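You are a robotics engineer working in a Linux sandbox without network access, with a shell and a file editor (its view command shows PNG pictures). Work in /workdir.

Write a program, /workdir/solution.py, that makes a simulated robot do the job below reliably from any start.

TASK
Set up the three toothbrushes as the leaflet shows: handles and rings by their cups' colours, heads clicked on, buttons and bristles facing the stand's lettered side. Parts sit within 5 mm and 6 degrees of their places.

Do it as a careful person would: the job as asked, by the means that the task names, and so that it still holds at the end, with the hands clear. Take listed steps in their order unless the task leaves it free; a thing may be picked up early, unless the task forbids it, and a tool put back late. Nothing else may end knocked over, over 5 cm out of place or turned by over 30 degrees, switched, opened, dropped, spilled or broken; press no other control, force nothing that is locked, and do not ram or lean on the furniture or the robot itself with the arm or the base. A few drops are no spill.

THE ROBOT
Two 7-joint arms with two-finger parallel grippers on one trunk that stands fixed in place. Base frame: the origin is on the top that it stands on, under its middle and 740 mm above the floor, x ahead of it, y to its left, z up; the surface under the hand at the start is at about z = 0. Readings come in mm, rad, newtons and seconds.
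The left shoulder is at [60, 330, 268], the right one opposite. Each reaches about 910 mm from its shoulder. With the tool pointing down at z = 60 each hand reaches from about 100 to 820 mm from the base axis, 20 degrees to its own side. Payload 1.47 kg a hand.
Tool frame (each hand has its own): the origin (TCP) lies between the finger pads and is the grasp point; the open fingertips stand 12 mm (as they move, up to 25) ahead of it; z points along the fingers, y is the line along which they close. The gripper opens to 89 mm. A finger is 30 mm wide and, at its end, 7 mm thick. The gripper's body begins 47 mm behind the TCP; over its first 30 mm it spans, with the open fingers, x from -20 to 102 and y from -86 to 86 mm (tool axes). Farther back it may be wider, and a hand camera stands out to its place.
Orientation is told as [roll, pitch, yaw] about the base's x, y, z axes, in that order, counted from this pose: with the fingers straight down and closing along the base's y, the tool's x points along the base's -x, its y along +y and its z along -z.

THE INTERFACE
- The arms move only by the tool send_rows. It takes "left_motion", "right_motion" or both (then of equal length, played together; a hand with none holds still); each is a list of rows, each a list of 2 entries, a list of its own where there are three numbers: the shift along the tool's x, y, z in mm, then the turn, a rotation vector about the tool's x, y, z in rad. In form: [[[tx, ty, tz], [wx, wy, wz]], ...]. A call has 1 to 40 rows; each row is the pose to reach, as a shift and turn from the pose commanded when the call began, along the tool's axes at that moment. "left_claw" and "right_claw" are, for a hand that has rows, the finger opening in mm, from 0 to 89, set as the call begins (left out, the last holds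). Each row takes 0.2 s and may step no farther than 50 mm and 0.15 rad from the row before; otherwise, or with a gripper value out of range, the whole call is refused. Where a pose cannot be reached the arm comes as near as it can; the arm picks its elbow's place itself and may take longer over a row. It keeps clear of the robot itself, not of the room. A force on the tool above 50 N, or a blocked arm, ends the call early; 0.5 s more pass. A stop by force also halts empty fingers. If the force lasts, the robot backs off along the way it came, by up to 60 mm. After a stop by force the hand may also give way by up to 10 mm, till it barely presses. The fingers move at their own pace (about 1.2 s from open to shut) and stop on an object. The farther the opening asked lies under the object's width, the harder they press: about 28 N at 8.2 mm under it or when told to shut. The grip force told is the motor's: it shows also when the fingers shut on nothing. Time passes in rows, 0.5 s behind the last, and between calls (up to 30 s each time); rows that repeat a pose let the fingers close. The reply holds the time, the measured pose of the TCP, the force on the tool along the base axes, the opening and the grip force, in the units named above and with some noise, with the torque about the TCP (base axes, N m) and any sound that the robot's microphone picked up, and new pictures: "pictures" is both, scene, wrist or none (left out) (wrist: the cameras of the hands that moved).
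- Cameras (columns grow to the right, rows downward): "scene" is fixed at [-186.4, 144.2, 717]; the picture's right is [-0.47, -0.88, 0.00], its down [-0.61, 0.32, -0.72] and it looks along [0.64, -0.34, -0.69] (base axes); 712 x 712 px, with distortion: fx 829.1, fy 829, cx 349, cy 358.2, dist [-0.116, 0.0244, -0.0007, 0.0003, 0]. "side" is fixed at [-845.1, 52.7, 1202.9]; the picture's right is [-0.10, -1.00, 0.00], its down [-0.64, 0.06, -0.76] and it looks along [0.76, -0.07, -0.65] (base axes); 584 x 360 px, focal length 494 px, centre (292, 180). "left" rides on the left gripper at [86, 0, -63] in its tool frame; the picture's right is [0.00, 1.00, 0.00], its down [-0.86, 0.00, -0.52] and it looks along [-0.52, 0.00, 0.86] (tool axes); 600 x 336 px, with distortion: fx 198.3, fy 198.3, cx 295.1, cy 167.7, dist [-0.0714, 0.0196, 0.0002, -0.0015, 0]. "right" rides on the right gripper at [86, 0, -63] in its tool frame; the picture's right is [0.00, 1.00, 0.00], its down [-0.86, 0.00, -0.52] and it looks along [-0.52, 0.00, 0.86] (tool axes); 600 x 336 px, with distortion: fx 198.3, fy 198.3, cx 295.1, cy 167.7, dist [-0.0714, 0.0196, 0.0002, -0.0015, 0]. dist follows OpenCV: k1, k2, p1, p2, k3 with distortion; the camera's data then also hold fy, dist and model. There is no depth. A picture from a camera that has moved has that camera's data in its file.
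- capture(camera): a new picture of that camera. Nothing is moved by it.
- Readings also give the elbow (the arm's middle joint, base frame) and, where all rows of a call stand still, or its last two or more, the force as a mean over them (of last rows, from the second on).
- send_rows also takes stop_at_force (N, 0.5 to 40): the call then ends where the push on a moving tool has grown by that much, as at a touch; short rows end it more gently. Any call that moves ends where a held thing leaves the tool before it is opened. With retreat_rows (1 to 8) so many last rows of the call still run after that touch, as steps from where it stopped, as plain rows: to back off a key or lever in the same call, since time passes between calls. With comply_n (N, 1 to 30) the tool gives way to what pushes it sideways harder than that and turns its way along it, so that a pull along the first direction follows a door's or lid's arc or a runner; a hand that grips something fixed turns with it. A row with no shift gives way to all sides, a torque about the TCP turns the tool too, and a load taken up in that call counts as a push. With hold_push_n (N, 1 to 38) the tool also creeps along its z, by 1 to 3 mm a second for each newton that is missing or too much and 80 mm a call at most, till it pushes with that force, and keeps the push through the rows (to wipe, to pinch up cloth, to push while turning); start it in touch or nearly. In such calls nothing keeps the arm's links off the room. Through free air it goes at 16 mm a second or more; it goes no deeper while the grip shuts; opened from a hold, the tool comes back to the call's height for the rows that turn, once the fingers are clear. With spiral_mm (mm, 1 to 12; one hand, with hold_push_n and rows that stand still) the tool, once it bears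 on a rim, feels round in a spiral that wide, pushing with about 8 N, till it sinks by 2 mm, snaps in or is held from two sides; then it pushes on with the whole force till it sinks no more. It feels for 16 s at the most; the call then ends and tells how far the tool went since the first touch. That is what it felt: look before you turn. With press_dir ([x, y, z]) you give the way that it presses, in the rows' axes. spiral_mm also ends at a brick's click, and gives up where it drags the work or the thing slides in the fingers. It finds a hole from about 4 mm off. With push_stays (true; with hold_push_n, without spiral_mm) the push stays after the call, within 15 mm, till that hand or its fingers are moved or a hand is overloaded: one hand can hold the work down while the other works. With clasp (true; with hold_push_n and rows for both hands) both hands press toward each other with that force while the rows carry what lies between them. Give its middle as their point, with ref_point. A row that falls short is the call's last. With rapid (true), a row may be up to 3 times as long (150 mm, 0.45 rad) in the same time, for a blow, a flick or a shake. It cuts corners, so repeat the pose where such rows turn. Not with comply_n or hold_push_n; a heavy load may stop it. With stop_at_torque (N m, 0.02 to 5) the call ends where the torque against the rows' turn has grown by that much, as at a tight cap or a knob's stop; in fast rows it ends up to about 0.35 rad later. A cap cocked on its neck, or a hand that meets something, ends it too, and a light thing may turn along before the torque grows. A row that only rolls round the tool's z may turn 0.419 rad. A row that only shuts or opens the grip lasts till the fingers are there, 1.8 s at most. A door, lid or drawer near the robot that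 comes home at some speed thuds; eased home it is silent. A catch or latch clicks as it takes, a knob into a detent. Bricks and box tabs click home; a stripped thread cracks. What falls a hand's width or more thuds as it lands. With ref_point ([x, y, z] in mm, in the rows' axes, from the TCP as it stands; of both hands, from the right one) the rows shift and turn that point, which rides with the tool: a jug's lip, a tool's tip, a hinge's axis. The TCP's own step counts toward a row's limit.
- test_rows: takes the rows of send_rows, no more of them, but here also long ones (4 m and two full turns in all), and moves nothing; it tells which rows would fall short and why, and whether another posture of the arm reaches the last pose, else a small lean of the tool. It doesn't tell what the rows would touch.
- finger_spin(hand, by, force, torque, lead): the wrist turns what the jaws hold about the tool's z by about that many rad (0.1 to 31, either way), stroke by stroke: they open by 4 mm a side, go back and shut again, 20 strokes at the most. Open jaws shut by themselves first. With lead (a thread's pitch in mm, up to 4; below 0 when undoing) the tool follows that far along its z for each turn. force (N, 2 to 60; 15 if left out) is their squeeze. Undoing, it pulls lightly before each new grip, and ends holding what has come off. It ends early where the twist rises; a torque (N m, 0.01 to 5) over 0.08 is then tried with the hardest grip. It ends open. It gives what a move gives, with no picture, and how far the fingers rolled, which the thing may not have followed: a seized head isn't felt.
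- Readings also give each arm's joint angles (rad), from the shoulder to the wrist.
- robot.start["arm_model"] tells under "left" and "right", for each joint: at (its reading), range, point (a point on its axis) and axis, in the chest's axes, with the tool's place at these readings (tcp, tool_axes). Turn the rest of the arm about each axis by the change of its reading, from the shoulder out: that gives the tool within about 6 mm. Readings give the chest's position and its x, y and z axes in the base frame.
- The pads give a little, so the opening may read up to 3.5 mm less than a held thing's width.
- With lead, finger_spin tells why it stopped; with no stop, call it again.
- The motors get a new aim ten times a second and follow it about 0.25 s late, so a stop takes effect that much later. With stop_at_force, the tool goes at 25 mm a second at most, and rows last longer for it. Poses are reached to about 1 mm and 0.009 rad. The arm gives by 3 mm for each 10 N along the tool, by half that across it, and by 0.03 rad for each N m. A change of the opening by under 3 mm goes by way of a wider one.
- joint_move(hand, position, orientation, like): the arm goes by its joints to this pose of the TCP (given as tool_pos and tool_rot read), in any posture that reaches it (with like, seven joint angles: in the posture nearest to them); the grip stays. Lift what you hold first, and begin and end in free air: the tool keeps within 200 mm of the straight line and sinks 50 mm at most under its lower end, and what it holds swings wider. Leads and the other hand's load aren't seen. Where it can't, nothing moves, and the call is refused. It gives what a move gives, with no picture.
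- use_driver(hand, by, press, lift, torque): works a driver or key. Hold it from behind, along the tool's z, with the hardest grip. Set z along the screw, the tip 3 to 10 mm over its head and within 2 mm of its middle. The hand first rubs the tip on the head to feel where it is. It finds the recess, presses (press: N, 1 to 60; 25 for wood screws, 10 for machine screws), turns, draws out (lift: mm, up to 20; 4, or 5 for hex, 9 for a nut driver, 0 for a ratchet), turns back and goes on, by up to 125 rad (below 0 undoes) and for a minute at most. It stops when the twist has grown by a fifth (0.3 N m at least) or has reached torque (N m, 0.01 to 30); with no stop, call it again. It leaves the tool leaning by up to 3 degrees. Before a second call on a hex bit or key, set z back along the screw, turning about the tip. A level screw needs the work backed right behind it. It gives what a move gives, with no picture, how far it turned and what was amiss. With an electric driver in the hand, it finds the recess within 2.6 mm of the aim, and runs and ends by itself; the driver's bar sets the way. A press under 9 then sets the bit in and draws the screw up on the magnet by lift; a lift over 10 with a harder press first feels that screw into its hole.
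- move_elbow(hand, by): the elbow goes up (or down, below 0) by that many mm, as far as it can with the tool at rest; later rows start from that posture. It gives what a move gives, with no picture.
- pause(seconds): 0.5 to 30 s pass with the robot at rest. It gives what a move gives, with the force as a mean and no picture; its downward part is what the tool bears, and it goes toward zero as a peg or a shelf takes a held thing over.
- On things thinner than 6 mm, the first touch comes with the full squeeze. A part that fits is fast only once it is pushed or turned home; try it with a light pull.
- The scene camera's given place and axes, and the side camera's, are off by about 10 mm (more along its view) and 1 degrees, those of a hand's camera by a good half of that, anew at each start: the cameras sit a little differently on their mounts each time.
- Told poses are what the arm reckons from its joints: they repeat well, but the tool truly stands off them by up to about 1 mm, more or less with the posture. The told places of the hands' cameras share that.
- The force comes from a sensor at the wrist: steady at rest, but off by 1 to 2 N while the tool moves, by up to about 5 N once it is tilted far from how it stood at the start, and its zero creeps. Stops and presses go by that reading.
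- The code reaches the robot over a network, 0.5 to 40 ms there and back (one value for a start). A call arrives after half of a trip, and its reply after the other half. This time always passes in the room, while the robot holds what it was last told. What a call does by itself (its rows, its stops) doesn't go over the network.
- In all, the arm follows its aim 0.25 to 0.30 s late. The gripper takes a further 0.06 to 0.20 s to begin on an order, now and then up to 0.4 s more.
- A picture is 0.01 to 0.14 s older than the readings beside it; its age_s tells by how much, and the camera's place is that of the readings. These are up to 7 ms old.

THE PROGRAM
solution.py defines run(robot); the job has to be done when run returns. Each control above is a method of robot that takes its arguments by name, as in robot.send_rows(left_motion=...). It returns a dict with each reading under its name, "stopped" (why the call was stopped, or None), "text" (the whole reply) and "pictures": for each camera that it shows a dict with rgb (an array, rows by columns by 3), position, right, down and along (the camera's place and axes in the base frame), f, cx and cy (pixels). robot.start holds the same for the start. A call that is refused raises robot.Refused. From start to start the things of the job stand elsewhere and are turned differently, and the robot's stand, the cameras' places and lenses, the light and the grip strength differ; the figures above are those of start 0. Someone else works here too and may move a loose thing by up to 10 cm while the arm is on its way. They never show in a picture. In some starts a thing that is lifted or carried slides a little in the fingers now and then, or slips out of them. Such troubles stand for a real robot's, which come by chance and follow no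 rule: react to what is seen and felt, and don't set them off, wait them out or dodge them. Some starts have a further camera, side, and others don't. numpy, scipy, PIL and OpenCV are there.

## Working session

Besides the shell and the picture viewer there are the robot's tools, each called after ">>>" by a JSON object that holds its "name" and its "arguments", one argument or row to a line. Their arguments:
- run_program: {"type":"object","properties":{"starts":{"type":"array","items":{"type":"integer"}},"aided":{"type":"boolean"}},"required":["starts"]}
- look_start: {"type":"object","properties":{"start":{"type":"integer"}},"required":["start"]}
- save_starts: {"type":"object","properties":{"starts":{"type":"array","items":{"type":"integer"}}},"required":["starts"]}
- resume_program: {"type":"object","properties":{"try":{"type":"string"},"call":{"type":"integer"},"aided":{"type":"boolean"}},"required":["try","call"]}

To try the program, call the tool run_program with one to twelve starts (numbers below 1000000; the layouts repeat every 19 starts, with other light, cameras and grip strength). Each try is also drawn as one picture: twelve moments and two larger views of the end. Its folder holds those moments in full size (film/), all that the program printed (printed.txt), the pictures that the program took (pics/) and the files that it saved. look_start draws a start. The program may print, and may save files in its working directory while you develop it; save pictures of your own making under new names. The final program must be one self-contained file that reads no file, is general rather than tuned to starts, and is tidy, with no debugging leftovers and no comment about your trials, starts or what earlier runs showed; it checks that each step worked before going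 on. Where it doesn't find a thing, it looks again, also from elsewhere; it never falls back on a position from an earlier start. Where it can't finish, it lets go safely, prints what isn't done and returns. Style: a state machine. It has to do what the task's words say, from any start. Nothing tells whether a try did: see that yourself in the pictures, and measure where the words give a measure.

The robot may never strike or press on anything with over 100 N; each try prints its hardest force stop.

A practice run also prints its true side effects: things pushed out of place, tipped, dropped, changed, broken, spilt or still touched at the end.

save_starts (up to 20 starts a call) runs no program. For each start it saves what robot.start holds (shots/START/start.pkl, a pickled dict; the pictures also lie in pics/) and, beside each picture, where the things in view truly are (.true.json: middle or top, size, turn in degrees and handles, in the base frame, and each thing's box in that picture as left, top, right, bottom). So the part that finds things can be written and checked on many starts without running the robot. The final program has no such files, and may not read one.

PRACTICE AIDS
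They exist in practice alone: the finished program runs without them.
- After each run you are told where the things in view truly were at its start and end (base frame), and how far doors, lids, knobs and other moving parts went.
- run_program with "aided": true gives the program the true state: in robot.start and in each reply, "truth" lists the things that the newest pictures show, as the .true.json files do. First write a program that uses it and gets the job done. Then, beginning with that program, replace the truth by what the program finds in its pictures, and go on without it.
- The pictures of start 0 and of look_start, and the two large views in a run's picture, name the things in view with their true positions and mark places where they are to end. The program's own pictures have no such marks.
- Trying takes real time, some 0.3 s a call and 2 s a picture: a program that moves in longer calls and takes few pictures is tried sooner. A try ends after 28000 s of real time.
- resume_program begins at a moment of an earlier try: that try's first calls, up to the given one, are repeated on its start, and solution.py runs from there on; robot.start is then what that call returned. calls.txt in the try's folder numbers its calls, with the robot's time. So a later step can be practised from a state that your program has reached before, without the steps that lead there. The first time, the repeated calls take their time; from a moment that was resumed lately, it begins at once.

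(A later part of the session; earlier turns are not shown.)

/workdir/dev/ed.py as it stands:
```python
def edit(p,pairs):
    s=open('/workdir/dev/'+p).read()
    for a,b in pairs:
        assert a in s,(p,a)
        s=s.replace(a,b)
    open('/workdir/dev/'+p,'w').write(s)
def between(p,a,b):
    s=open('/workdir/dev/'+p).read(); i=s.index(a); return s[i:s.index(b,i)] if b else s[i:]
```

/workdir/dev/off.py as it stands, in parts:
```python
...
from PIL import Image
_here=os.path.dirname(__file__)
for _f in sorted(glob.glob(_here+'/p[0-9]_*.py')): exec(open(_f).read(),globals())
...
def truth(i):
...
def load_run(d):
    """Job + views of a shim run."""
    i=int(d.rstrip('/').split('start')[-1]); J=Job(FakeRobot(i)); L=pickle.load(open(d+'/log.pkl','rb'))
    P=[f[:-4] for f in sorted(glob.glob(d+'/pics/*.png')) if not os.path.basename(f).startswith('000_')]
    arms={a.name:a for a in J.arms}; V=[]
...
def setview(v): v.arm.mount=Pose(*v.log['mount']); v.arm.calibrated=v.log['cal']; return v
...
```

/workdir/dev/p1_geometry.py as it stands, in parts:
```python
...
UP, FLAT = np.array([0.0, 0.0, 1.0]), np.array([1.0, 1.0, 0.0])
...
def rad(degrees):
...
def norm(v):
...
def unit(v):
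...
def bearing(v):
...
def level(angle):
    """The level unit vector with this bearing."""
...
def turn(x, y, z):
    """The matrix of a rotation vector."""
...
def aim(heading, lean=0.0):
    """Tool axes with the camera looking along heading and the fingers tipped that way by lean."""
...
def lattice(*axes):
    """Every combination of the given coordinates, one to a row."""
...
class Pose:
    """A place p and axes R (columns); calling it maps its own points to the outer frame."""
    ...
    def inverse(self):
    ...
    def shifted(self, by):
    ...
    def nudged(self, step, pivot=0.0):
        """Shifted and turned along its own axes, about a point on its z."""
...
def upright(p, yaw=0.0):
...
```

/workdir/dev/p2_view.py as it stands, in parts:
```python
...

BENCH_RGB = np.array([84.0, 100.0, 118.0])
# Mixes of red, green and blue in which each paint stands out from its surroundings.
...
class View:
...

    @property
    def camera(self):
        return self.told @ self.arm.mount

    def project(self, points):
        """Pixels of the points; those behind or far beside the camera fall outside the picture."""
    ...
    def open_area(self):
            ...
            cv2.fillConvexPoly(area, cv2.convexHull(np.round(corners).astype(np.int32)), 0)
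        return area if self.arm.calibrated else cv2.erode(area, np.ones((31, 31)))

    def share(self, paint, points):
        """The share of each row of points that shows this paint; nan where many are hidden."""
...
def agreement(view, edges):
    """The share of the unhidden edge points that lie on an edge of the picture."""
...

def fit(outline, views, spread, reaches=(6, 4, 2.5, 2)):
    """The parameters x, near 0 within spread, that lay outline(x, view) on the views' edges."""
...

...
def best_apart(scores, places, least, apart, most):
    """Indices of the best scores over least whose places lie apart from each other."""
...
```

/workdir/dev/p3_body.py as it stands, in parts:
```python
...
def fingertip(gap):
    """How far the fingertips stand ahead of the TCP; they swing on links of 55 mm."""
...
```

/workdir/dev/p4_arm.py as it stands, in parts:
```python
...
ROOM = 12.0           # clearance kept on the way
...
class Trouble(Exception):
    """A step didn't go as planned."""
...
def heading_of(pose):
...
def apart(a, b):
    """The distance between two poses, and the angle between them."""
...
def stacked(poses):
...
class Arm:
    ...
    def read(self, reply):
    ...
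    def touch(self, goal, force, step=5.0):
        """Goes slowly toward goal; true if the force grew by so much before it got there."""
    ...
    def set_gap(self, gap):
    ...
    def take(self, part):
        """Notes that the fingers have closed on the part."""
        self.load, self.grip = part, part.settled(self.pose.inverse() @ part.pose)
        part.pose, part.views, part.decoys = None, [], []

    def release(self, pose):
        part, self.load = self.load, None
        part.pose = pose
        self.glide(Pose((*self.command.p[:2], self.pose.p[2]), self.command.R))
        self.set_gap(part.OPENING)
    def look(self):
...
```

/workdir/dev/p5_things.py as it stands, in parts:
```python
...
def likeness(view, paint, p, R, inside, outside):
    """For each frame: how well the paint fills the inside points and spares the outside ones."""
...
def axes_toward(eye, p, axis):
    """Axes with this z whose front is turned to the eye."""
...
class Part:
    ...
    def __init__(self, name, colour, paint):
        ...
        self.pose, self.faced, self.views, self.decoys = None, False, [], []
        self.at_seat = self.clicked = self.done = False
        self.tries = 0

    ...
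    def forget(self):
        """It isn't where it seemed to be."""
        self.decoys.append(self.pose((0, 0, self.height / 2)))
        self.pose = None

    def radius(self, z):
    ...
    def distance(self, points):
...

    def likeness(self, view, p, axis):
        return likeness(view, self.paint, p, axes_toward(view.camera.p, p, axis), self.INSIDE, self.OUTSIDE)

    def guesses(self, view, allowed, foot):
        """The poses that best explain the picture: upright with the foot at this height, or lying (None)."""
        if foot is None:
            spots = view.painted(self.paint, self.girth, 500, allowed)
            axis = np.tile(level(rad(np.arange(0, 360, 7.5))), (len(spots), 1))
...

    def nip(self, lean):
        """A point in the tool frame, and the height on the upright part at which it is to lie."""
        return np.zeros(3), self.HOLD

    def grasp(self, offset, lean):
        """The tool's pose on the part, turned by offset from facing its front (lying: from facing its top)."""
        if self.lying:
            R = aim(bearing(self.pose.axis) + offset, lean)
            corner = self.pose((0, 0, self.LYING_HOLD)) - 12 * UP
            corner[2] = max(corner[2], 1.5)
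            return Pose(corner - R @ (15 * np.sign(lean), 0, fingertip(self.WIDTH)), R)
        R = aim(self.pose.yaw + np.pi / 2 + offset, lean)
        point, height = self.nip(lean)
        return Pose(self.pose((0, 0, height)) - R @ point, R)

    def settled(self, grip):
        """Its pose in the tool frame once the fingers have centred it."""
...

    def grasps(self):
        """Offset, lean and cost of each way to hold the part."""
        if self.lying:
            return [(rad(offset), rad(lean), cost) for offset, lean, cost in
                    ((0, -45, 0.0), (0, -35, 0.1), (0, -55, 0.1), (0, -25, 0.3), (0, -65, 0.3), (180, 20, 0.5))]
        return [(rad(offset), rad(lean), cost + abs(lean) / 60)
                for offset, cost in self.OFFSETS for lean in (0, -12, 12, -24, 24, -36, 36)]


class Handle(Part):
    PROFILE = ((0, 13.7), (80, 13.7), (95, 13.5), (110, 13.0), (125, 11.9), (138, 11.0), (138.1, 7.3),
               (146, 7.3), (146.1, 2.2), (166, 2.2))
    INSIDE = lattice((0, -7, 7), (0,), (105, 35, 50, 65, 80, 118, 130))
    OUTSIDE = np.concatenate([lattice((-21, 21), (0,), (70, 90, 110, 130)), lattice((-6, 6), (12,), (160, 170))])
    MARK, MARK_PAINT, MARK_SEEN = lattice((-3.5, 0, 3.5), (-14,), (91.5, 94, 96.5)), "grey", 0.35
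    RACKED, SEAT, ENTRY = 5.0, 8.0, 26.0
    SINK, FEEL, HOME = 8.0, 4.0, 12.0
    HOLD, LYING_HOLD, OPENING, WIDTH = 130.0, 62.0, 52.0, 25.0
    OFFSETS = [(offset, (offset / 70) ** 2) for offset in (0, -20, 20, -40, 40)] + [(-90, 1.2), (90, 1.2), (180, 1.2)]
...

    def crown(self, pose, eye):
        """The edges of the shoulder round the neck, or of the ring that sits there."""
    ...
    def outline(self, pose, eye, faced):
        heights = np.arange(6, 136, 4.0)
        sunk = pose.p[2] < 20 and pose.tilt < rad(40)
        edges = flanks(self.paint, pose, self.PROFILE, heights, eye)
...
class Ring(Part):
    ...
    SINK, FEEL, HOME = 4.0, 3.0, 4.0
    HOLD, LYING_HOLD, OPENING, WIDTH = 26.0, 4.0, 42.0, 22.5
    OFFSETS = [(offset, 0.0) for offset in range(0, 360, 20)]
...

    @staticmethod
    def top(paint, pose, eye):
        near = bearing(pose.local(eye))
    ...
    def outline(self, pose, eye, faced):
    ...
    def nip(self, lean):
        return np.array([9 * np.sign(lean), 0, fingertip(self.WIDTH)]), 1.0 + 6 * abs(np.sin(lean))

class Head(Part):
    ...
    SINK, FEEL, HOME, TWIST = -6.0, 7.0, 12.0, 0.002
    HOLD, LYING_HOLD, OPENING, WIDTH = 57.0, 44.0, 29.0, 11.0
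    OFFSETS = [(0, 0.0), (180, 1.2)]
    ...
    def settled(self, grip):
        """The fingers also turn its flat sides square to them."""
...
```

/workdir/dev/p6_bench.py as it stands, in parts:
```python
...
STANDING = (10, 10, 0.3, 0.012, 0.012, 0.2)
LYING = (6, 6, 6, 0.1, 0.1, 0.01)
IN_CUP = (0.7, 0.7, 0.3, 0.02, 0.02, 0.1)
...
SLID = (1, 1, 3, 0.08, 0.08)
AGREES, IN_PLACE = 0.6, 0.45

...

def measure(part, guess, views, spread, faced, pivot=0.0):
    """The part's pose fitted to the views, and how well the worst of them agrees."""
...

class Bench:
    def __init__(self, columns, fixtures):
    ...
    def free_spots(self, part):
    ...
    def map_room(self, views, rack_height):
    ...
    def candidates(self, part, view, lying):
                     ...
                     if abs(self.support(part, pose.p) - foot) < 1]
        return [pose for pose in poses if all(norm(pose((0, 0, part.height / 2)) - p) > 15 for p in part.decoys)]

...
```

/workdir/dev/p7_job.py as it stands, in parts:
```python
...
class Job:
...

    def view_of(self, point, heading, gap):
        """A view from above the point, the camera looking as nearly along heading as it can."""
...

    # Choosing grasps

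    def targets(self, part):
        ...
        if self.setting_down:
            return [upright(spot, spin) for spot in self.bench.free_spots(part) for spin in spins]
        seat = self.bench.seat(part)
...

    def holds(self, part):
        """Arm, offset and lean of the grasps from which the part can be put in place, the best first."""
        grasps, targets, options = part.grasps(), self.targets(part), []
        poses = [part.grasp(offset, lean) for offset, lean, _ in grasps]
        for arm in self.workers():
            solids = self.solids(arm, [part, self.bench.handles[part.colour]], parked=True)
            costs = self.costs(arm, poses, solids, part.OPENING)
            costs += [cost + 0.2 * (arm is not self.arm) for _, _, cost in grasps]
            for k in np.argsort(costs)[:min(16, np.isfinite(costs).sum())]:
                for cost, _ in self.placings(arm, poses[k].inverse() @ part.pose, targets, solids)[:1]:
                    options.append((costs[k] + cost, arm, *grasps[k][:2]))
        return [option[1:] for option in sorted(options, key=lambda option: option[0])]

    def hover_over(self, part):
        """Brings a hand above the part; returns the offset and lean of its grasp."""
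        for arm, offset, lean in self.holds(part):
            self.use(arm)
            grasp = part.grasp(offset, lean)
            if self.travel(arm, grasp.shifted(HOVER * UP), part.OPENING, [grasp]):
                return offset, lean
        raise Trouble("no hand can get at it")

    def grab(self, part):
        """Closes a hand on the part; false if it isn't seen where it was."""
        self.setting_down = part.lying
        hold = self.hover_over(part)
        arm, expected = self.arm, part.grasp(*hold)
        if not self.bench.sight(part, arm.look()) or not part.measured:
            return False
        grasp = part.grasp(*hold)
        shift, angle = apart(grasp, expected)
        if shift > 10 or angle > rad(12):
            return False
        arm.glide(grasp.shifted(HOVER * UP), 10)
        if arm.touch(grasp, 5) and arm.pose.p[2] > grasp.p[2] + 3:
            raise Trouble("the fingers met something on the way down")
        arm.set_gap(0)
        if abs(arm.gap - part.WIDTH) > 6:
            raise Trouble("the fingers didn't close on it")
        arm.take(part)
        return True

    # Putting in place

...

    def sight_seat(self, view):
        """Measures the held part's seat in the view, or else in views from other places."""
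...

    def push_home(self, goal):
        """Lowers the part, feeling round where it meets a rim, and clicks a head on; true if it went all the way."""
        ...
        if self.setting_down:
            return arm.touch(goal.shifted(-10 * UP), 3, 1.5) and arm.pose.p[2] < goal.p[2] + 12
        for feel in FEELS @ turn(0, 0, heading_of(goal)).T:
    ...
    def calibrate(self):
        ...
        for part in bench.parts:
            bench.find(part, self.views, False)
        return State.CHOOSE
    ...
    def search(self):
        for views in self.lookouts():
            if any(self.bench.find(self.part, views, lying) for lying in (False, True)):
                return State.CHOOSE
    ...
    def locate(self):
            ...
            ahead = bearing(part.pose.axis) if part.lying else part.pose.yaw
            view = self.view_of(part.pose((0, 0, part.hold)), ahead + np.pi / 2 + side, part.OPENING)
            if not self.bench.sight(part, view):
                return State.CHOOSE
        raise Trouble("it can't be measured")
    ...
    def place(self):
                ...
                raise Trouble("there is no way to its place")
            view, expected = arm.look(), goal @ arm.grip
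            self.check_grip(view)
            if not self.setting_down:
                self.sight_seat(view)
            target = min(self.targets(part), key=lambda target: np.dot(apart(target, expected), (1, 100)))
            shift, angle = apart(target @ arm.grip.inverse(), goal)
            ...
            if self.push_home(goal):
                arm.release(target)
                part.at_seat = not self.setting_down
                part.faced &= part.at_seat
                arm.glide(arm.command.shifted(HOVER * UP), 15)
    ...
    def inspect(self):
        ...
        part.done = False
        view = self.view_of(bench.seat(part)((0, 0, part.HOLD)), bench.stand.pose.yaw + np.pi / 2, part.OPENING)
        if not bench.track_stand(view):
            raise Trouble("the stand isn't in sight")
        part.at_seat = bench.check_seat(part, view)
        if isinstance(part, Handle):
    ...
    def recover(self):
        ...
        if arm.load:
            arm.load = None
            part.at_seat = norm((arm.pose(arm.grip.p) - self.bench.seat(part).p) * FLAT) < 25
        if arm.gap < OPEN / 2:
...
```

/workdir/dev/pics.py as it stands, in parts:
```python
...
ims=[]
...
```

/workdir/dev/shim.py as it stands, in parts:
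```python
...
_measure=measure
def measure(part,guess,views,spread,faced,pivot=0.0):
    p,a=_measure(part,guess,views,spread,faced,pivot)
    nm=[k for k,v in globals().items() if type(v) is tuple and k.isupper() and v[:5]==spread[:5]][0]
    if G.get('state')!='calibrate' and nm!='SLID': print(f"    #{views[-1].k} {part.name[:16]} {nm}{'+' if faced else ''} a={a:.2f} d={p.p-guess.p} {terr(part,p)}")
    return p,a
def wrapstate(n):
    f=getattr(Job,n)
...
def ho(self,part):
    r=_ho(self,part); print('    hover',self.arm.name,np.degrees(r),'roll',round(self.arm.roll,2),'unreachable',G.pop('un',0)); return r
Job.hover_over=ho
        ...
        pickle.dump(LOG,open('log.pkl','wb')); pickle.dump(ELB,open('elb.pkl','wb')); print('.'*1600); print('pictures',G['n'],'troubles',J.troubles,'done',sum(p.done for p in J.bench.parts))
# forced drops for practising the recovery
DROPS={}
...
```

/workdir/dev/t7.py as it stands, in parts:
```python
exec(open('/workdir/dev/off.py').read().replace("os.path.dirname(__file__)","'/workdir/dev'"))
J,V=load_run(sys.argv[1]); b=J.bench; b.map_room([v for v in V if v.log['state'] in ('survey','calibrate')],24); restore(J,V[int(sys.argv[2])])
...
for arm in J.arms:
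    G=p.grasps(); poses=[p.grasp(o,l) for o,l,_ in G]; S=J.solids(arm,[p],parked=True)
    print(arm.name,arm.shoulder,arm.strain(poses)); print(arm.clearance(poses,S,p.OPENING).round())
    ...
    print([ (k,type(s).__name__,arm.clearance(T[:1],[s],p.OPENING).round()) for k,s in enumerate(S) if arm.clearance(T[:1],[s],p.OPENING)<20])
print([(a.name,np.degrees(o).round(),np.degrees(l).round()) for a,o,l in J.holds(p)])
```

View /tmp/a.png

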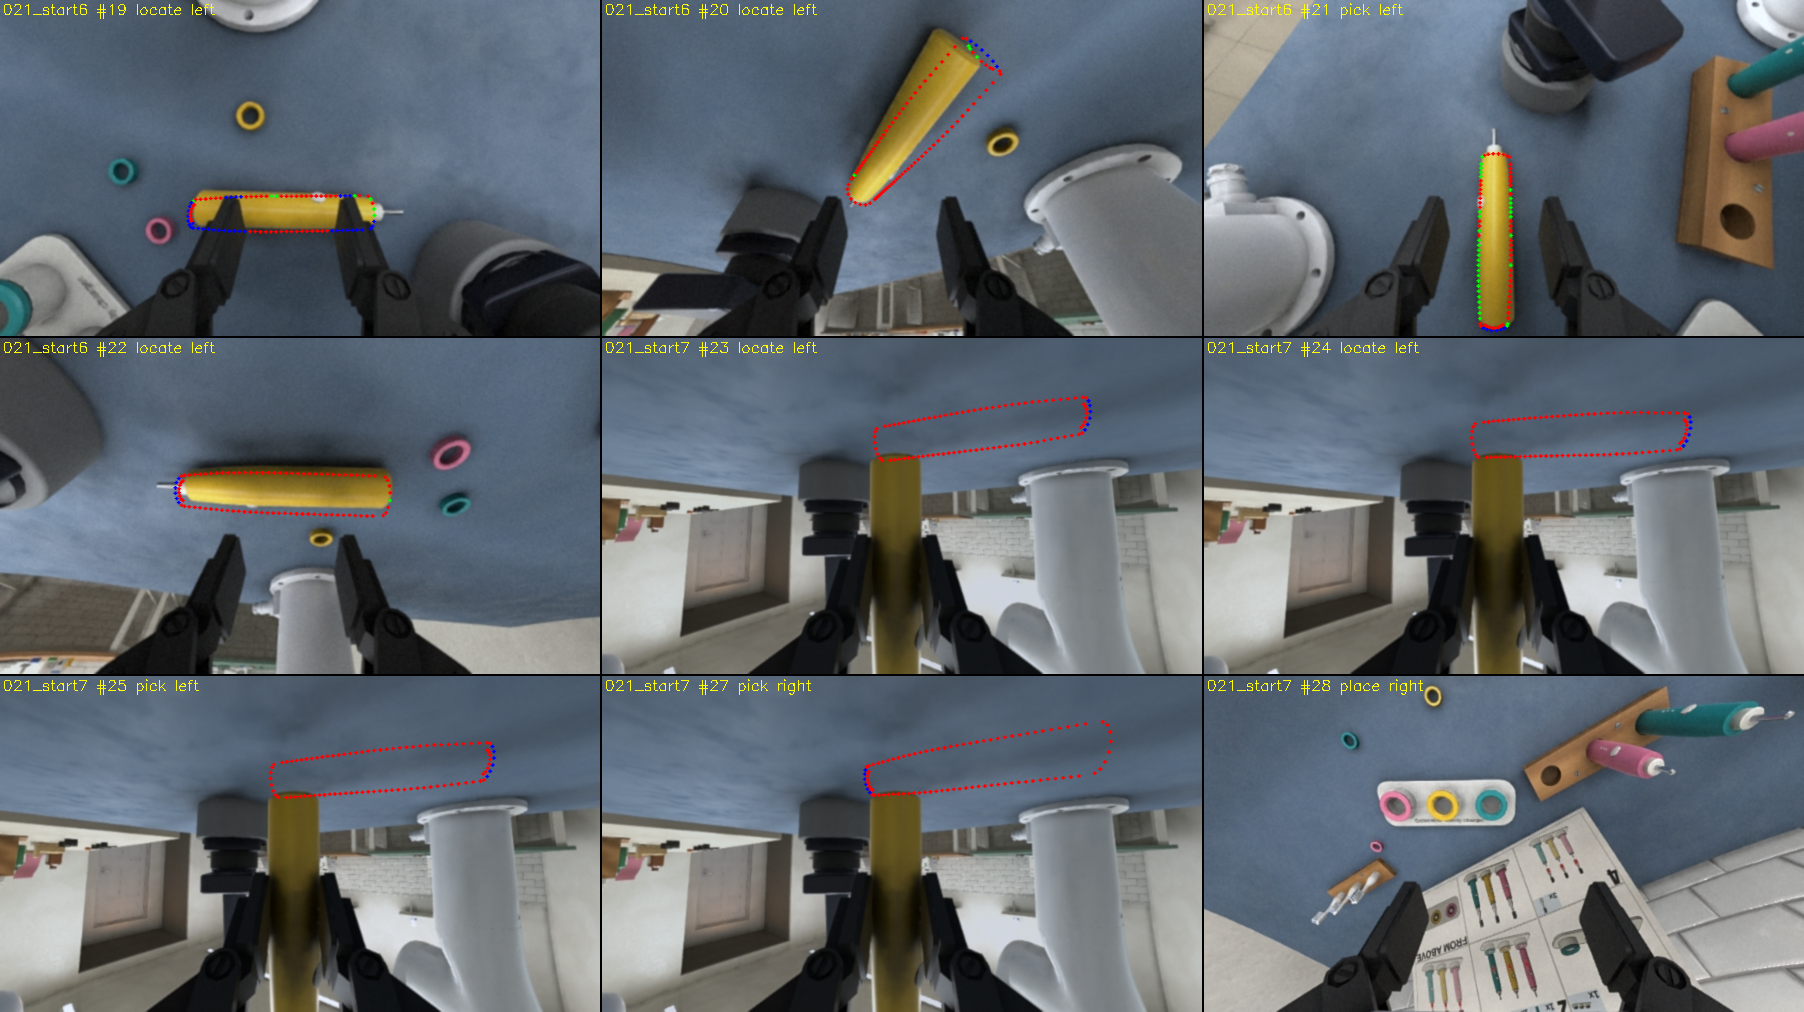

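```bash
cd /workdir; python3 - <<'E'
exec(open('/workdir/dev/ed.py').read())
edit('off.py',[("P=[f[:-4] for f in sorted(glob.glob(d+'/pics/*.png')) if not os","P=[f[:-4] for f in sorted(glob.glob(d+'/pics/*.png'),key=lambda f:int(os.path.basename(f).split('_')[0])) if not os")])
E
grep -v '^\.\.\.\.' runs/021_start6/printed.txt | cut -c1-140 | grep -B7 -m1 '#46'; python3 dev/pics.py runs/021_start6:45,46,50 runs/021_start7:23,25,27,28 runs/021_start8:19,20
```

```text
    #44 head for the pin ON_SHAFT+ a=0.82 d=[0.1 0.1 0.3] err [ 1.7  0.2 -0.2] yaw -0.5 tilt 0.3/0
    seated True right askew [1.7, -0.2] True
[536s/629] locate head for the teal handle
    #45 head for the tea STANDING a=0.94 d=[2.  0.3 0. ] err [ 1.6  0.3 -0.5] yaw -15.0 tilt 0.2/0
    #45 head for the tea STANDING+ a=0.96 d=[0.1 0.  0. ] err [ 2.   0.2 -0.4] yaw 0.9 tilt 0.1/0
[552s/643] pick head for the teal handle
    hover right [  0. -24.] roll 2.54 unreachable 0
    #46 head for the tea STANDING a=0.56 d=[-0.2  0.5  0. ] err [ 1.8  0.8 -0.4] yaw 0.9 tilt 0.2/0
```

View /tmp/a.png

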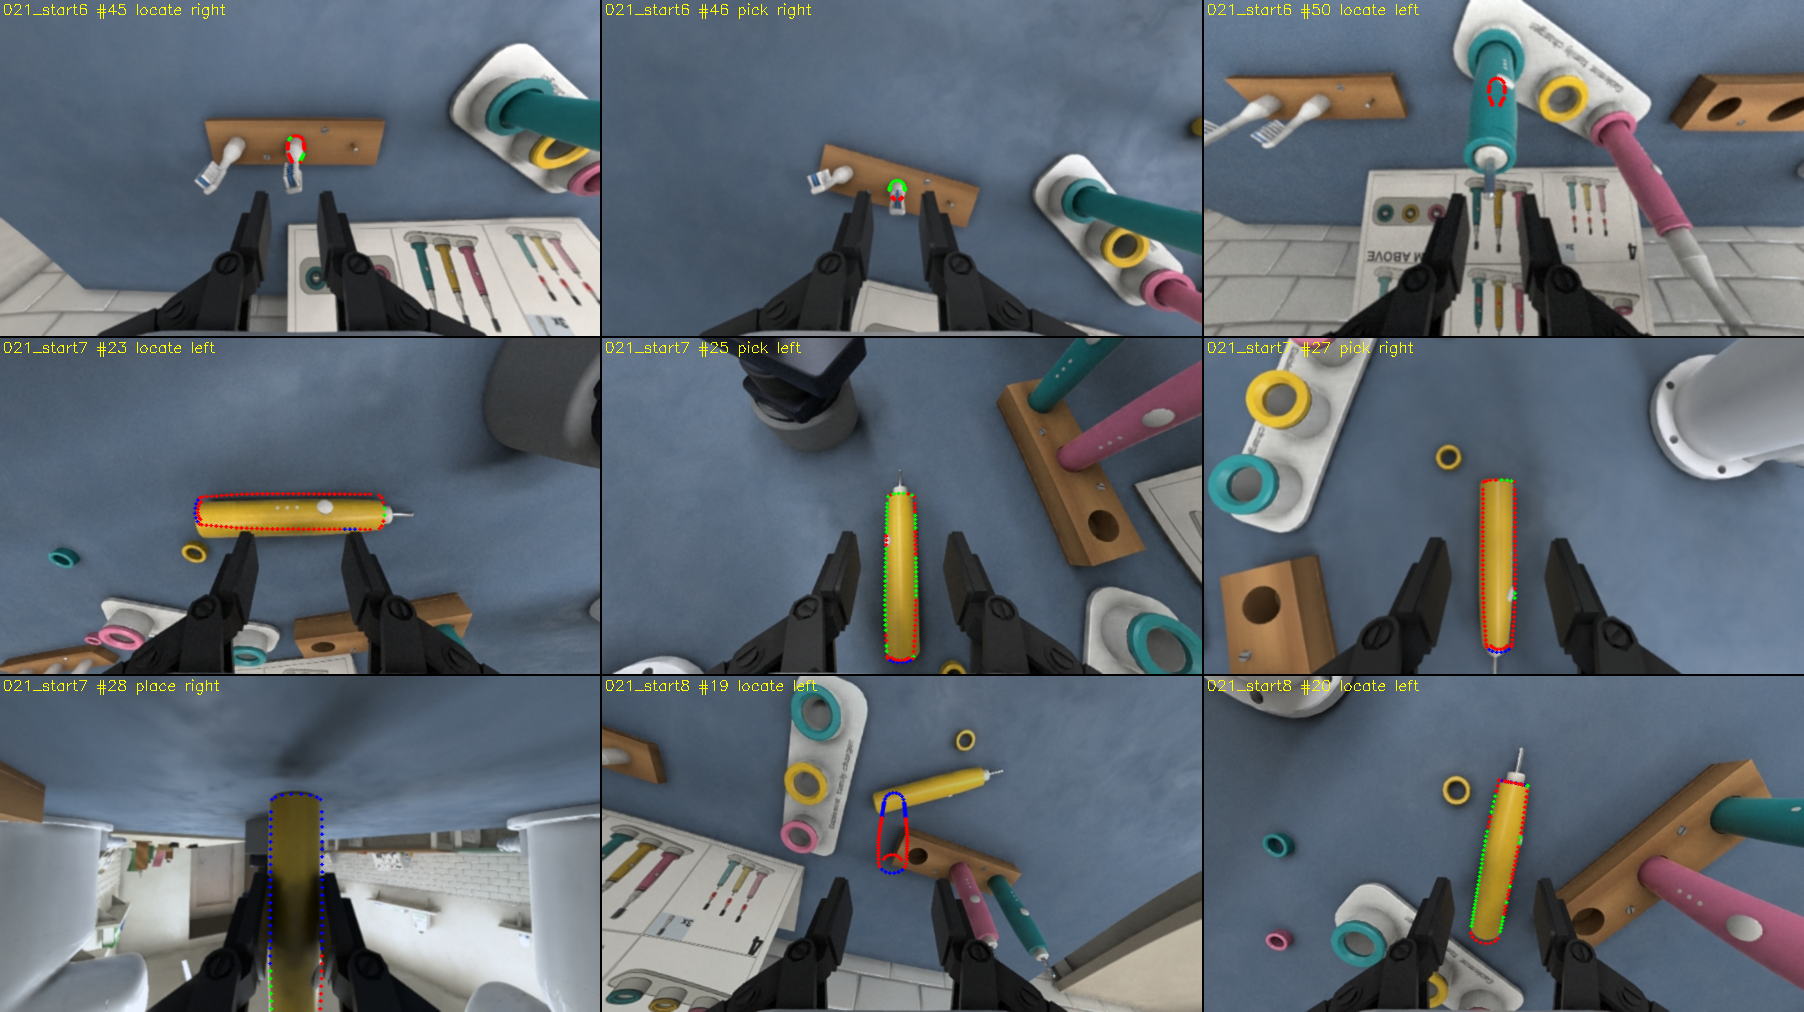

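```bash
cd /workdir; cat > /tmp/e.py <<'E'
exec(open('/workdir/dev/ed.py').read())
edit('p4_arm.py',[
("        part.pose, part.views, part.decoys = None, [], []\n","        part.pose, part.views, part.decoys, part.held = None, [], [], True\n"),
('''    def release(self, pose):
        part, self.load = self.load, None
        part.pose = pose
''','''    def lose(self):
        """Notes that the hand no longer holds its part."""
        part, self.load = self.load, None
        part.held = False
        return part

    def release(self, pose):
        part = self.lose()
        part.pose = pose
'''),
])
edit('p5_things.py',[
("        self.at_seat = self.clicked = self.done = False\n","        self.held = self.at_seat = self.clicked = self.done = False\n"),
('''    @property
    def hold(self):
        return self.LYING_HOLD if self.lying else self.HOLD

''',''),
('''        """It isn't where it seemed to be."""
        self.decoys.append(self.pose((0, 0, self.height / 2)))
        self.pose = None
''','''        """It isn't where it seemed to be; if no near view ever showed it there, that was something else."""
        if not self.views:
            self.decoys.append(self.middle(self.pose))
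        self.pose = None

    def middle(self, pose):
        return pose((0, 0, self.height / 2))

    def reversed(self, pose):
        """The pose in which its painted body lies in the same place the other way round."""
        return pose @ Pose((0, 0, self.BODY), turn(0, np.pi, 0))

    def resting(self, pose):
        """The nearest pose in which it lies level on the bench, with its y upright."""
        axis = unit(pose.axis * FLAT)
        foot = (self.middle(pose) - axis * self.height / 2) * FLAT + self.girth * UP
        return Pose(foot, np.column_stack([np.cross(UP, axis), UP, axis]))
'''),
(between('p5_things.py',"    def nip(self, lean):\n        \"\"\"A point","    def settled("),'''    def nip(self, lean):
        """The point in the tool frame that is to lie on the upright part's axis, at the grasp's height."""
        return np.zeros(3)

    def grasp(self, offset, lean, height):
        """The tool's pose on the part, turned by offset from facing its front (lying: from facing its top)."""
        point = self.pose((0, 0, height))
        if self.lying:
            R = aim(bearing(self.pose.axis) + offset, lean)
            corner = (*point[:2], max(point[2] - 12, 1.5))
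            return Pose(corner - R @ (15 * np.sign(lean), 0, fingertip(self.WIDTH)), R)
        R = aim(self.pose.yaw + np.pi / 2 + offset, lean)
        return Pose(point - R @ self.nip(lean), R)

'''),
(between('p5_things.py',"    def grasps(self):","\n\nclass Handle"),'''    def grasps(self):
        """Offset, lean and height of each way to hold the part, with its cost."""
        if self.lying:      # fingers that lean toward its foot still lean when it has been stood up
            return [((rad(offset), rad(lean) * (1 if offset else -1), height), abs(lean - 42) / 60 + 0.2 * k)
                    for offset in (0, 180) for lean in (55, 42, 30, 15, 0) for k, height in enumerate(self.LYING_HOLDS)]
        return [((rad(offset), rad(lean), self.HOLD), cost + abs(lean) / 60)
                for offset, cost in self.OFFSETS for lean in (0, -12, 12, -24, 24, -36, 36)]
'''),
("    HOLD, LYING_HOLD, OPENING, WIDTH = 130.0, 62.0, 52.0, 25.0","    BODY, HOLD, LYING_HOLDS, OPENING, WIDTH = 138.0, 130.0, (62.0, 124.0, 35.0), 52.0, 25.0"),
("    HOLD, LYING_HOLD, OPENING, WIDTH = 26.0, 4.0, 42.0, 22.5","    BODY, HOLD, LYING_HOLDS, OPENING, WIDTH = 8.0, 1.0, (4.0,), 42.0, 22.5"),
("    HOLD, LYING_HOLD, OPENING, WIDTH = 57.0, 44.0, 29.0, 11.0","    BODY, HOLD, LYING_HOLDS, OPENING, WIDTH = 79.0, 57.0, (50.0, 64.0), 29.0, 11.0"),
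("        return np.array([9 * np.sign(lean), 0, fingertip(self.WIDTH)]), 1.0 + 6 * abs(np.sin(lean))",
 "        \"\"\"Only the fingertips' lower corners reach down beside it.\"\"\"\n        return np.array([9 * np.sign(lean), 0, fingertip(self.WIDTH)]) + 6 * abs(np.sin(lean)) * aim(0, lean)[2] * -1"),
("    MARK, MARK_PAINT, MARK_SEEN = lattice((-3.5, 0, 3.5)","    NECK = lattice((-3, 3), (0,), (141, 144))\n    MARK, MARK_PAINT, MARK_SEEN = lattice((-3.5, 0, 3.5)"),
('''    def crown(self, pose, eye):''','''    def likeness(self, view, p, axis):
        """The pale neck tells its ends apart."""
        R = axes_toward(view.camera.p, p, axis)
        neck = view.share("grey", self.NECK @ R.transpose(0, 2, 1) + p[:, None])
        return super().likeness(view, p, axis) * (0.8 + 0.2 * np.nan_to_num(neck))

    def crown(self, pose, eye):'''),
("        sunk = pose.p[2] < 20 and pose.tilt < rad(40)","        sunk = not self.held and pose.p[2] > 2.5 and pose.tilt < rad(40)"),
])
edit('p5_things.py',[(" + 6 * abs(np.sin(lean)) * aim(0, lean)[2] * -1"," - 6 * abs(np.sin(lean)) * aim(0, lean)[2]")])
edit('p6_bench.py',[
("LYING = (6, 6, 6, 0.1, 0.1, 0.01)","RESTING = (8, 0.7, 8, 0.04, 0.15, 1e-4)\nPROPPED = (12, 12, 12, 0.2, 0.2, 1e-4)"),
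(between('p6_bench.py',"def measure(","class Bench"),'''def measure(part, guess, views, spread, faced, pivot=0.0, reaches=NEAR_EDGES):
    """The part's pose fitted to the views, and how well they agree."""
    x = fit(lambda x, view: part.outline(guess.nudged(x, pivot), view.camera.p, faced), views, spread, reaches)
    pose = guess.nudged(x, pivot)
    return pose, np.mean([agreement(view, part.outline(pose, view.camera.p, faced)) for view in views])


def measure_loose(part, guess, views):
    """As measure, for a part that stands, or else lies either way round, on the bench or propped on something."""
    if guess.tilt < rad(40):
        return measure(part, guess, views, STANDING, False)
    fits, pivot = [], part.height / 2
    for way in (guess, part.reversed(guess)):
        fits += [(measure(part, part.resting(way), views, RESTING, False, pivot), 0.12),
                 (measure(part, way, views, PROPPED, False, pivot, (14, 9, *NEAR_EDGES)), 0.0)]
    return max(fits, key=lambda found: found[0][1] + found[1] + part.alike(found[0][0], views))[0]


'''),
(between('p6_bench.py',"        return [pose for pose in poses if all(norm(pose(","    @staticmethod\n    def face("),'''        return [pose for pose in poses if all(norm(part.middle(pose) - p) > 15 for p in part.decoys)]

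    def find(self, part, views, postures=(False, True)):
        """Sets the part's pose to the standing or lying candidate that the views together bear out best."""
        found = []
        for lying in postures:
            poses = [pose for view in views for pose in self.candidates(part, view, lying)]
            if not poses:
                continue
            p, R = stacked(poses)
            scores = np.array([part.likeness(view, p, R[..., 2]) for view in views])
            support = np.nansum(np.clip(scores, 0, 1) ** 2, 0) / (np.isfinite(scores).sum(0) + 0.5)
            for k in best_apart(support, p + R[..., 2] * part.height / 2, 0.15, 20, 3):
                guess = poses[k] if lying else upright(p[k], bearing(self.top.normals[0]) - np.pi / 2)
                clearest = [views[j] for j in np.argsort(-scores[:, k])[:3] if scores[j, k] > 0.3]
                pose, agrees = measure_loose(part, guess, clearest)
                if agrees > FOUND and self.vacant(part, pose):
                    found.append((agrees + part.alike(pose, views) - 0.1 * lying, pose))
        if found:
            part.pose, part.faced, part.views = max(found, key=lambda option: option[0])[1], False, []
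        return bool(found)

    def vacant(self, part, pose):
        """Whether no other part is known to be there."""
        return all(other.distance(part.middle(pose)) > 0 for other in self.parts if other.pose and other is not part)

    def confirm(self, part, view):
        """Measures a loose part in a near view; false if the view doesn't show it where it was."""
        views = part.views[-2:] * int(part.lying) + [view]
        pose, _ = measure_loose(part, part.pose, views)
        agrees = agreement(view, part.outline(pose, view.camera.p, False))
        if agrees < (AGREES if part.alike(pose, [view]) > 0.35 else 0.85) or not self.vacant(part, pose):
            return False
        part.faced &= norm(pose.p - part.pose.p) < 8
        part.pose, part.views = pose, views
        if not part.lying:
            self.face(part, view, STANDING)
        return True

'''),
("AGREES, IN_PLACE = 0.6, 0.45","AGREES, FOUND, IN_PLACE = 0.6, 0.55, 0.45"),
])
edit('p5_things.py',[('''    def guesses(self, view, allowed, foot):''','''    def alike(self, pose, views):
        """The mean likeness of one pose in the views that show it."""
        scores = np.array([self.likeness(view, pose.p[None], pose.axis[None]) for view in views])
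        return np.nansum(scores) / max(np.isfinite(scores).sum(), 1)

    def guesses(self, view, allowed, foot):''')])
edit('p2_view.py',[("reaches=(6, 4, 2.5, 2)","reaches=NEAR_EDGES"),("BENCH_RGB = ","NEAR_EDGES = (6, 4, 2.5, 2)     # how far (pixels) an edge is sought in each round of a fit\nBENCH_RGB = ")])
edit('p7_job.py',[
(between('p7_job.py',"    def view_of(","    # Choosing grasps"),'''    def go_to_look(self, point, heading, gap):
        """Brings a hand above the point, its camera looking as nearly along heading as it can."""
        ways = lattice(rad(np.arange(-180, 180, 20)), rad(np.array([0, -15, 15, -30, 30])), (0, 50))
        poses = [Pose(point + (HOVER + rise) * UP, aim(heading + off, lean)) for off, lean, rise in ways]
        options = []
        for arm in self.workers():
            costs = self.costs(arm, poses, self.solids(arm, parked=True), gap, ROOM)
            costs += ways ** 2 @ (1.0, 1.0, 1e-4) + 0.3 * (arm is not self.arm)
            options += [(costs[k], arm, poses[k]) for k in np.argsort(costs)[:12] if np.isfinite(costs[k])]
        for _, arm, pose in sorted(options, key=lambda option: option[0]):
            self.use(arm)
            if self.travel(arm, pose, gap):
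                return
        if not self.part.at_seat:
            self.part.forget()
        raise Trouble("no hand can look at it")

    def glances(self):
        """A view from where the hand is, then views from a little farther back and ahead."""
        arm, here = self.arm, self.arm.command
        yield arm.look()
        for by in (-55, -100, 50):
            if self.travel(arm, here.shifted(by * level(heading_of(here)))):
                yield arm.look()

    def sight(self, part):
        """Measures a loose part that the hand is above; if it isn't there, looks whether it is near by."""
        views = []
        for view in itertools.islice(self.glances(), 3):
            if self.bench.confirm(part, view):
                return True
            views.append(view)
        part.forget()
        self.bench.find(part, views)
        return False

'''),
("            return [upright(spot, spin) for spot in self.bench.free_spots(part) for spin in spins]",
 "            rise = 22 * UP * isinstance(part, Ring)     # the fingertips may reach lower than a ring\n            return [upright(spot + rise, spin) for spot in self.bench.free_spots(part) for spin in spins]"),
(between('p7_job.py',"    def holds(","    # Putting in place"),'''    def holds(self, part):
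        """The arms and ways to hold the part with which it can be put in place, the best first."""
        ways, penalties = zip(*part.grasps())
        poses, targets, options = [part.grasp(*way) for way in ways], self.targets(part), []
        for arm in self.workers():
            solids = self.solids(arm, [part, self.bench.handles[part.colour]], parked=True)
            costs = self.costs(arm, poses, solids, part.OPENING) + penalties + 0.2 * (arm is not self.arm)
            for k in np.argsort(costs)[:min(16, np.isfinite(costs).sum())]:
                for cost, _ in self.placings(arm, poses[k].inverse() @ part.pose, targets, solids)[:1]:
                    options.append((costs[k] + cost, arm, ways[k]))
        return [option[1:] for option in sorted(options, key=lambda option: option[0])]

    def hover_over(self, part):
        """Brings a hand above the part; returns the way in which it is to hold it."""
        for arm, way in self.holds(part):
            self.use(arm)
            grasp = part.grasp(*way)
            if self.travel(arm, grasp.shifted(HOVER * UP), part.OPENING, [grasp]):
                return way
        raise Trouble("no hand can get at it")

    def grab(self, part):
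        """Closes a hand on the part; false if it isn't seen where it was."""
        self.setting_down = part.lying
        way = self.hover_over(part)
        arm, expected = self.arm, part.grasp(*way)
        if not self.sight(part) or not part.measured:
            return False
        grasp = part.grasp(*way)
        shift, angle = apart(grasp, expected)
        if shift > 10 or angle > rad(12) or not self.travel(arm, grasp.shifted(HOVER * UP)):
            return False
        if arm.touch(grasp, 5) and arm.pose.p[2] > grasp.p[2] + 3:
            raise Trouble("the fingers met something on the way down")
        arm.set_gap(0)
        if abs(arm.gap - part.WIDTH) > 6:
            raise Trouble("the fingers didn't close on it")
        arm.take(part)
        return True

'''),
(between('p7_job.py',"    def sight_seat(","    def push_home("),'''    def sight_both(self):
        """Measures the held part and, from here or near by, its seat."""
        views = self.glances()
        view = next(views)
        self.check_grip(view)
        if self.setting_down or any(self.bench.track_seat(self.part, view) for view in itertools.chain([view], views)):
            return
        self.bench.handles[self.part.colour].done = False
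        raise Trouble("its place isn't in sight")

'''),
("            return arm.touch(goal.shifted(-10 * UP), 3, 1.5) and arm.pose.p[2] < goal.p[2] + 12",
 "            return arm.touch(goal.shifted(-35 * UP), 3, 1.5)"),
("            bench.find(part, self.views, False)","            bench.find(part, self.views, [False])"),
("            if any(self.bench.find(self.part, views, lying) for lying in (False, True)):","            if self.bench.find(self.part, views):"),
('''            view = self.view_of(part.pose((0, 0, part.hold)), ahead + np.pi / 2 + side, part.OPENING)
            if not self.bench.sight(part, view):
''','''            point = part.middle(part.pose) + 20 * UP if part.lying else part.grasp(0, 0, part.HOLD).p
            self.go_to_look(point, ahead + np.pi / 2 + side, part.OPENING)
            if not self.sight(part):
'''),
('''            view, expected = arm.look(), goal @ arm.grip
            self.check_grip(view)
            if not self.setting_down:
                self.sight_seat(view)
''','''            expected = goal @ arm.grip
            self.sight_both()
'''),
("                arm.release(target)\n                part.at_seat = not self.setting_down\n","                arm.release(Pose(target.p * FLAT, target.R) if self.setting_down else target)\n                part.at_seat = not self.setting_down\n"),
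('''        view = self.view_of(bench.seat(part)((0, 0, part.HOLD)), bench.stand.pose.yaw + np.pi / 2, part.OPENING)
        if not bench.track_stand(view):
            raise Trouble("the stand isn't in sight")
''','''        point = bench.seat(part)((0, 0, max(part.HOLD, 26)))
        self.go_to_look(point, bench.stand.pose.yaw + np.pi / 2, part.OPENING)
        view = next(filter(bench.track_stand, self.glances()), None)
        if not view:
            raise Trouble("the stand isn't in sight")
'''),
("            arm.load = None\n","            arm.lose()\n"),
])
edit('shim.py',[("def measure(part,guess,views,spread,faced,pivot=0.0):\n    p,a=_measure(part,guess,views,spread,faced,pivot)","def measure(part,guess,views,spread,faced,*r):\n    p,a=_measure(part,guess,views,spread,faced,*r)"),
("if G.get('state')!='calibrate' and nm!='SLID':","if not G.get('quiet') and nm not in('SLID','RESTING','PROPPED'):"),
("def wrapstate(n):","""_ml=measure_loose
def measure_loose(part,guess,views):
    p,a=_ml(part,guess,views)
    if not G.get('quiet') and guess.tilt>rad(40): print(f"    #{views[-1].k} {part.name[:16]} LYING x{len(views)} a={a:.2f} at {part.middle(p)} {terr(part,p)}")
    return p,a
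_find=Bench.find
def find(self,part,views,*r):
    G['quiet']=True; ok=_find(self,part,views,*r); G['quiet']=False
    if G.get('state')!='calibrate': print('    find',[v.k for v in views],ok and f"{part.middle(part.pose)} {terr(part,part.pose)}")
    return ok
Bench.find=find
def wrapstate(n):"""),
("np.degrees(r),'roll'","np.degrees(r[:2]),r[2],'roll'"),
("# forced drops","MOST_TROUBLES=9\n# forced drops")])
edit('t7.py',[("poses=[p.grasp(o,l) for o,l,_ in G]","poses=[p.grasp(*w) for w,_ in G]"),("np.degrees(o).round(),np.degrees(l).round()) for a,o,l in","np.degrees(w[:2]).round().tolist(),w[2]) for a,w in")])
E
python3 /tmp/e.py; dev/mk.sh
cat > dev/t12.py <<'E'
# re-run find offline on calibrate views (all parts) and on search views
exec(open('/workdir/dev/off.py').read().replace("os.path.dirname(__file__)","'/workdir/dev'"))
import time
REC=[]; _ml=measure_loose
def measure_loose(part,guess,views):
    p,a=_ml(part,guess,views); REC.append((p,a,part.alike(p,views),len(views))); return p,a
def err(part,pose,T):
    kind=type(part).__name__.lower(); T=[t for t in T if kind in t['name'] and (kind=='head' or part.colour in t['name'])]
    return min([norm(part.middle(pose)-t['centre']) for t in T],default=999)
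for d in sys.argv[1:]:
    J,V=load_run(d); b=J.bench; i=int(d.split('start')[-1]); S=[v for v in V if v.log['state'] in ('survey','calibrate')]
    for a in J.arms: setview([v for v in V if v.arm is a][-1])
    nxt=V[len(S)]
    for a in J.arms: a.calibrated=True
    b.map_room(S,24); b.stand.pose=Pose(*nxt.log['stand'][:2]); b.stand.order=nxt.log['stand'][2]
    out=[]; t=time.time()
    for p in b.parts:
        REC.clear(); ok=b.find(p,S,[False]); T=truth(i)
        out.append((f"{err(p,p.pose,T):.0f}" if ok else 'NONE')+'('+' '.join(f"{'T' if err(p,q,T)<10 else 'f'}{a:.2f}" for q,a,l,n in REC)+')')
    print(d[5:],*out,f"{time.time()-t:.0f}s")
E
python3 dev/t12.py runs/019_start{2,3,4,5} runs/021_start{6,7,8} runs/018_start1 runs/016_start0
```

```text
1794 lines
019_start2 4(T0.99 T0.99 T0.99) 3(T0.94 T0.98 T0.94) 3(T0.59 f0.74 f0.74) 1(T0.99) 3(T0.84) 2(T0.97) 2(f0.94 T0.98 T0.92) 2(f0.94 T0.92 T0.80) 11(f0.94 T0.80 f0.68) 50s
019_start3 3(T0.95) 4(T0.96 T1.00) 3(T0.83 f0.23 T0.78) 3(T0.89) 2(T0.86) 2(T0.93) 1(T0.91 T0.84 T0.79) 1(T0.81 T0.79 T1.00) 4(T0.79 T1.00 T0.81) 31s
019_start4 1(T0.97 T0.99 T0.94) 1(T0.92) 0(T0.98) 3(T0.90) 1(T0.91) 1(T0.98) 3(T0.91 T0.95 T0.97) 2(T0.91 T0.97 f0.53) 2(T0.97 T0.88 f0.53) 31s
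019_start5 2(T0.84 T0.90 f0.60) 8(T0.78 f0.32 f0.69) 5(T0.58) 1(T0.94) 4(T0.80) 3(T0.87) 0(T0.93 T0.94 T1.00) 4(T0.93 T0.94 f0.54) 2(T0.93 f0.54 f0.75) 34s
021_start6 2(T0.97 T0.99 T0.95) 10(T0.90 f0.96 f0.77) 7(T0.94 f0.77) 1(T0.90) 1(T0.89) 1(T0.93) 1(T0.94 T1.00 T1.00) 2(T0.94 T0.94 T0.99) 1(T1.00 T0.99 f0.64) 33s
021_start7 6(T0.88 f0.65 T0.94) 6(T0.90 T0.79 f0.24) 9(T0.76 T0.79 f0.49) 2(T0.94) 3(T0.93) 1(T0.91) 2(T1.00 T0.98 T1.00) 2(T0.98 T1.00 f0.47) 2(T0.98 f0.47 f0.54) 36s
021_start8 7(T0.92 T0.85) 2(T0.96) 1(T0.78 f0.80) 3(T0.73) 3(T0.79) 2(T0.97) 3(T0.94 T0.94 T0.96) 4(T0.94 T0.96 T0.95) 4(T0.96 T0.83 T0.95) 37s
018_start1 3(T0.90 T0.97 T0.78) 3(T0.98 T0.88 f0.35) 4(T0.76 T0.77) 2(T0.81) 2(T0.87) 2(T0.86) 1(T0.96 T0.94 T1.00) 1(T0.94 T1.00 T1.00) 1(T0.94 T1.00 T0.93) 45s
016_start0 2(T0.97 T0.99 T0.99) 4(T0.78 f0.51 f0.96) 3(T0.82 f0.74 f0.92) 3(T0.96) 1(T0.94) 2(T0.93) 4(T1.00 T0.72 T0.80) 2(T0.84 T0.99 T1.00) 4(T0.81 T1.00 f0.36) 73s
```

```bash
cd /workdir; python3 -m cProfile -s tottime dev/t12.py runs/019_start3 | head -24 | cut -c1-140; nproc
```

```text
019_start3 3(T0.95) 4(T0.96 T1.00) 3(T0.83 f0.23 T0.78) 3(T0.89) 2(T0.86) 2(T0.93) 1(T0.91 T0.84 T0.79) 1(T0.81 T0.79 T1.00) 4(T0.79 T1.00 T
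         6195931 function calls (6180847 primitive calls) in 48.552 seconds

   Ordered by: internal time

   ncalls  tottime  percall  cumtime  percall filename:lineno(function)
    99717   16.006    0.000   16.006    0.000 {method 'reduce' of 'numpy.ufunc' objects}
      378   13.540    0.036   34.076    0.090 <string>:82(allowed)
    42057    2.310    0.000    6.376    0.000 _linalg.py:2623(norm)
    39628    1.985    0.000   10.421    0.000 <string>:66(distance)
    25596    1.560    0.000    2.594    0.000 <string>:40(project)
    65138    1.547    0.000    1.563    0.000 <string>:73(local)
     1890    0.831    0.000    1.597    0.001 <string>:79(distance)
    34856    0.769    0.000    8.543    0.000 <string>:87(distance)
     2161    0.704    0.000    0.704    0.000 {inRange}
    39014    0.658    0.000    0.658    0.000 {built-in method numpy._core._multiarray_umath.interp}
      378    0.640    0.002    0.640    0.002 {undistortPoints}
       62    0.410    0.007    0.410    0.007 {imread}
      378    0.352    0.001    1.263    0.003 <string>:51(rays)
    73561    0.338    0.000    0.502    0.000 _stride_tricks_impl.py:340(_broadcast_to)
     2253    0.283    0.000    0.284    0.000 <string>:22(<genexpr>)
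      378    0.272    0.001    0.272    0.001 {method 'nonzero' of 'numpy.ndarray' objects}
    59169    0.267    0.000    0.309    0.000 shape_base.py:380(stack)
       62    0.251    0.004    0.501    0.008 <string>:21(__init__)
2
```

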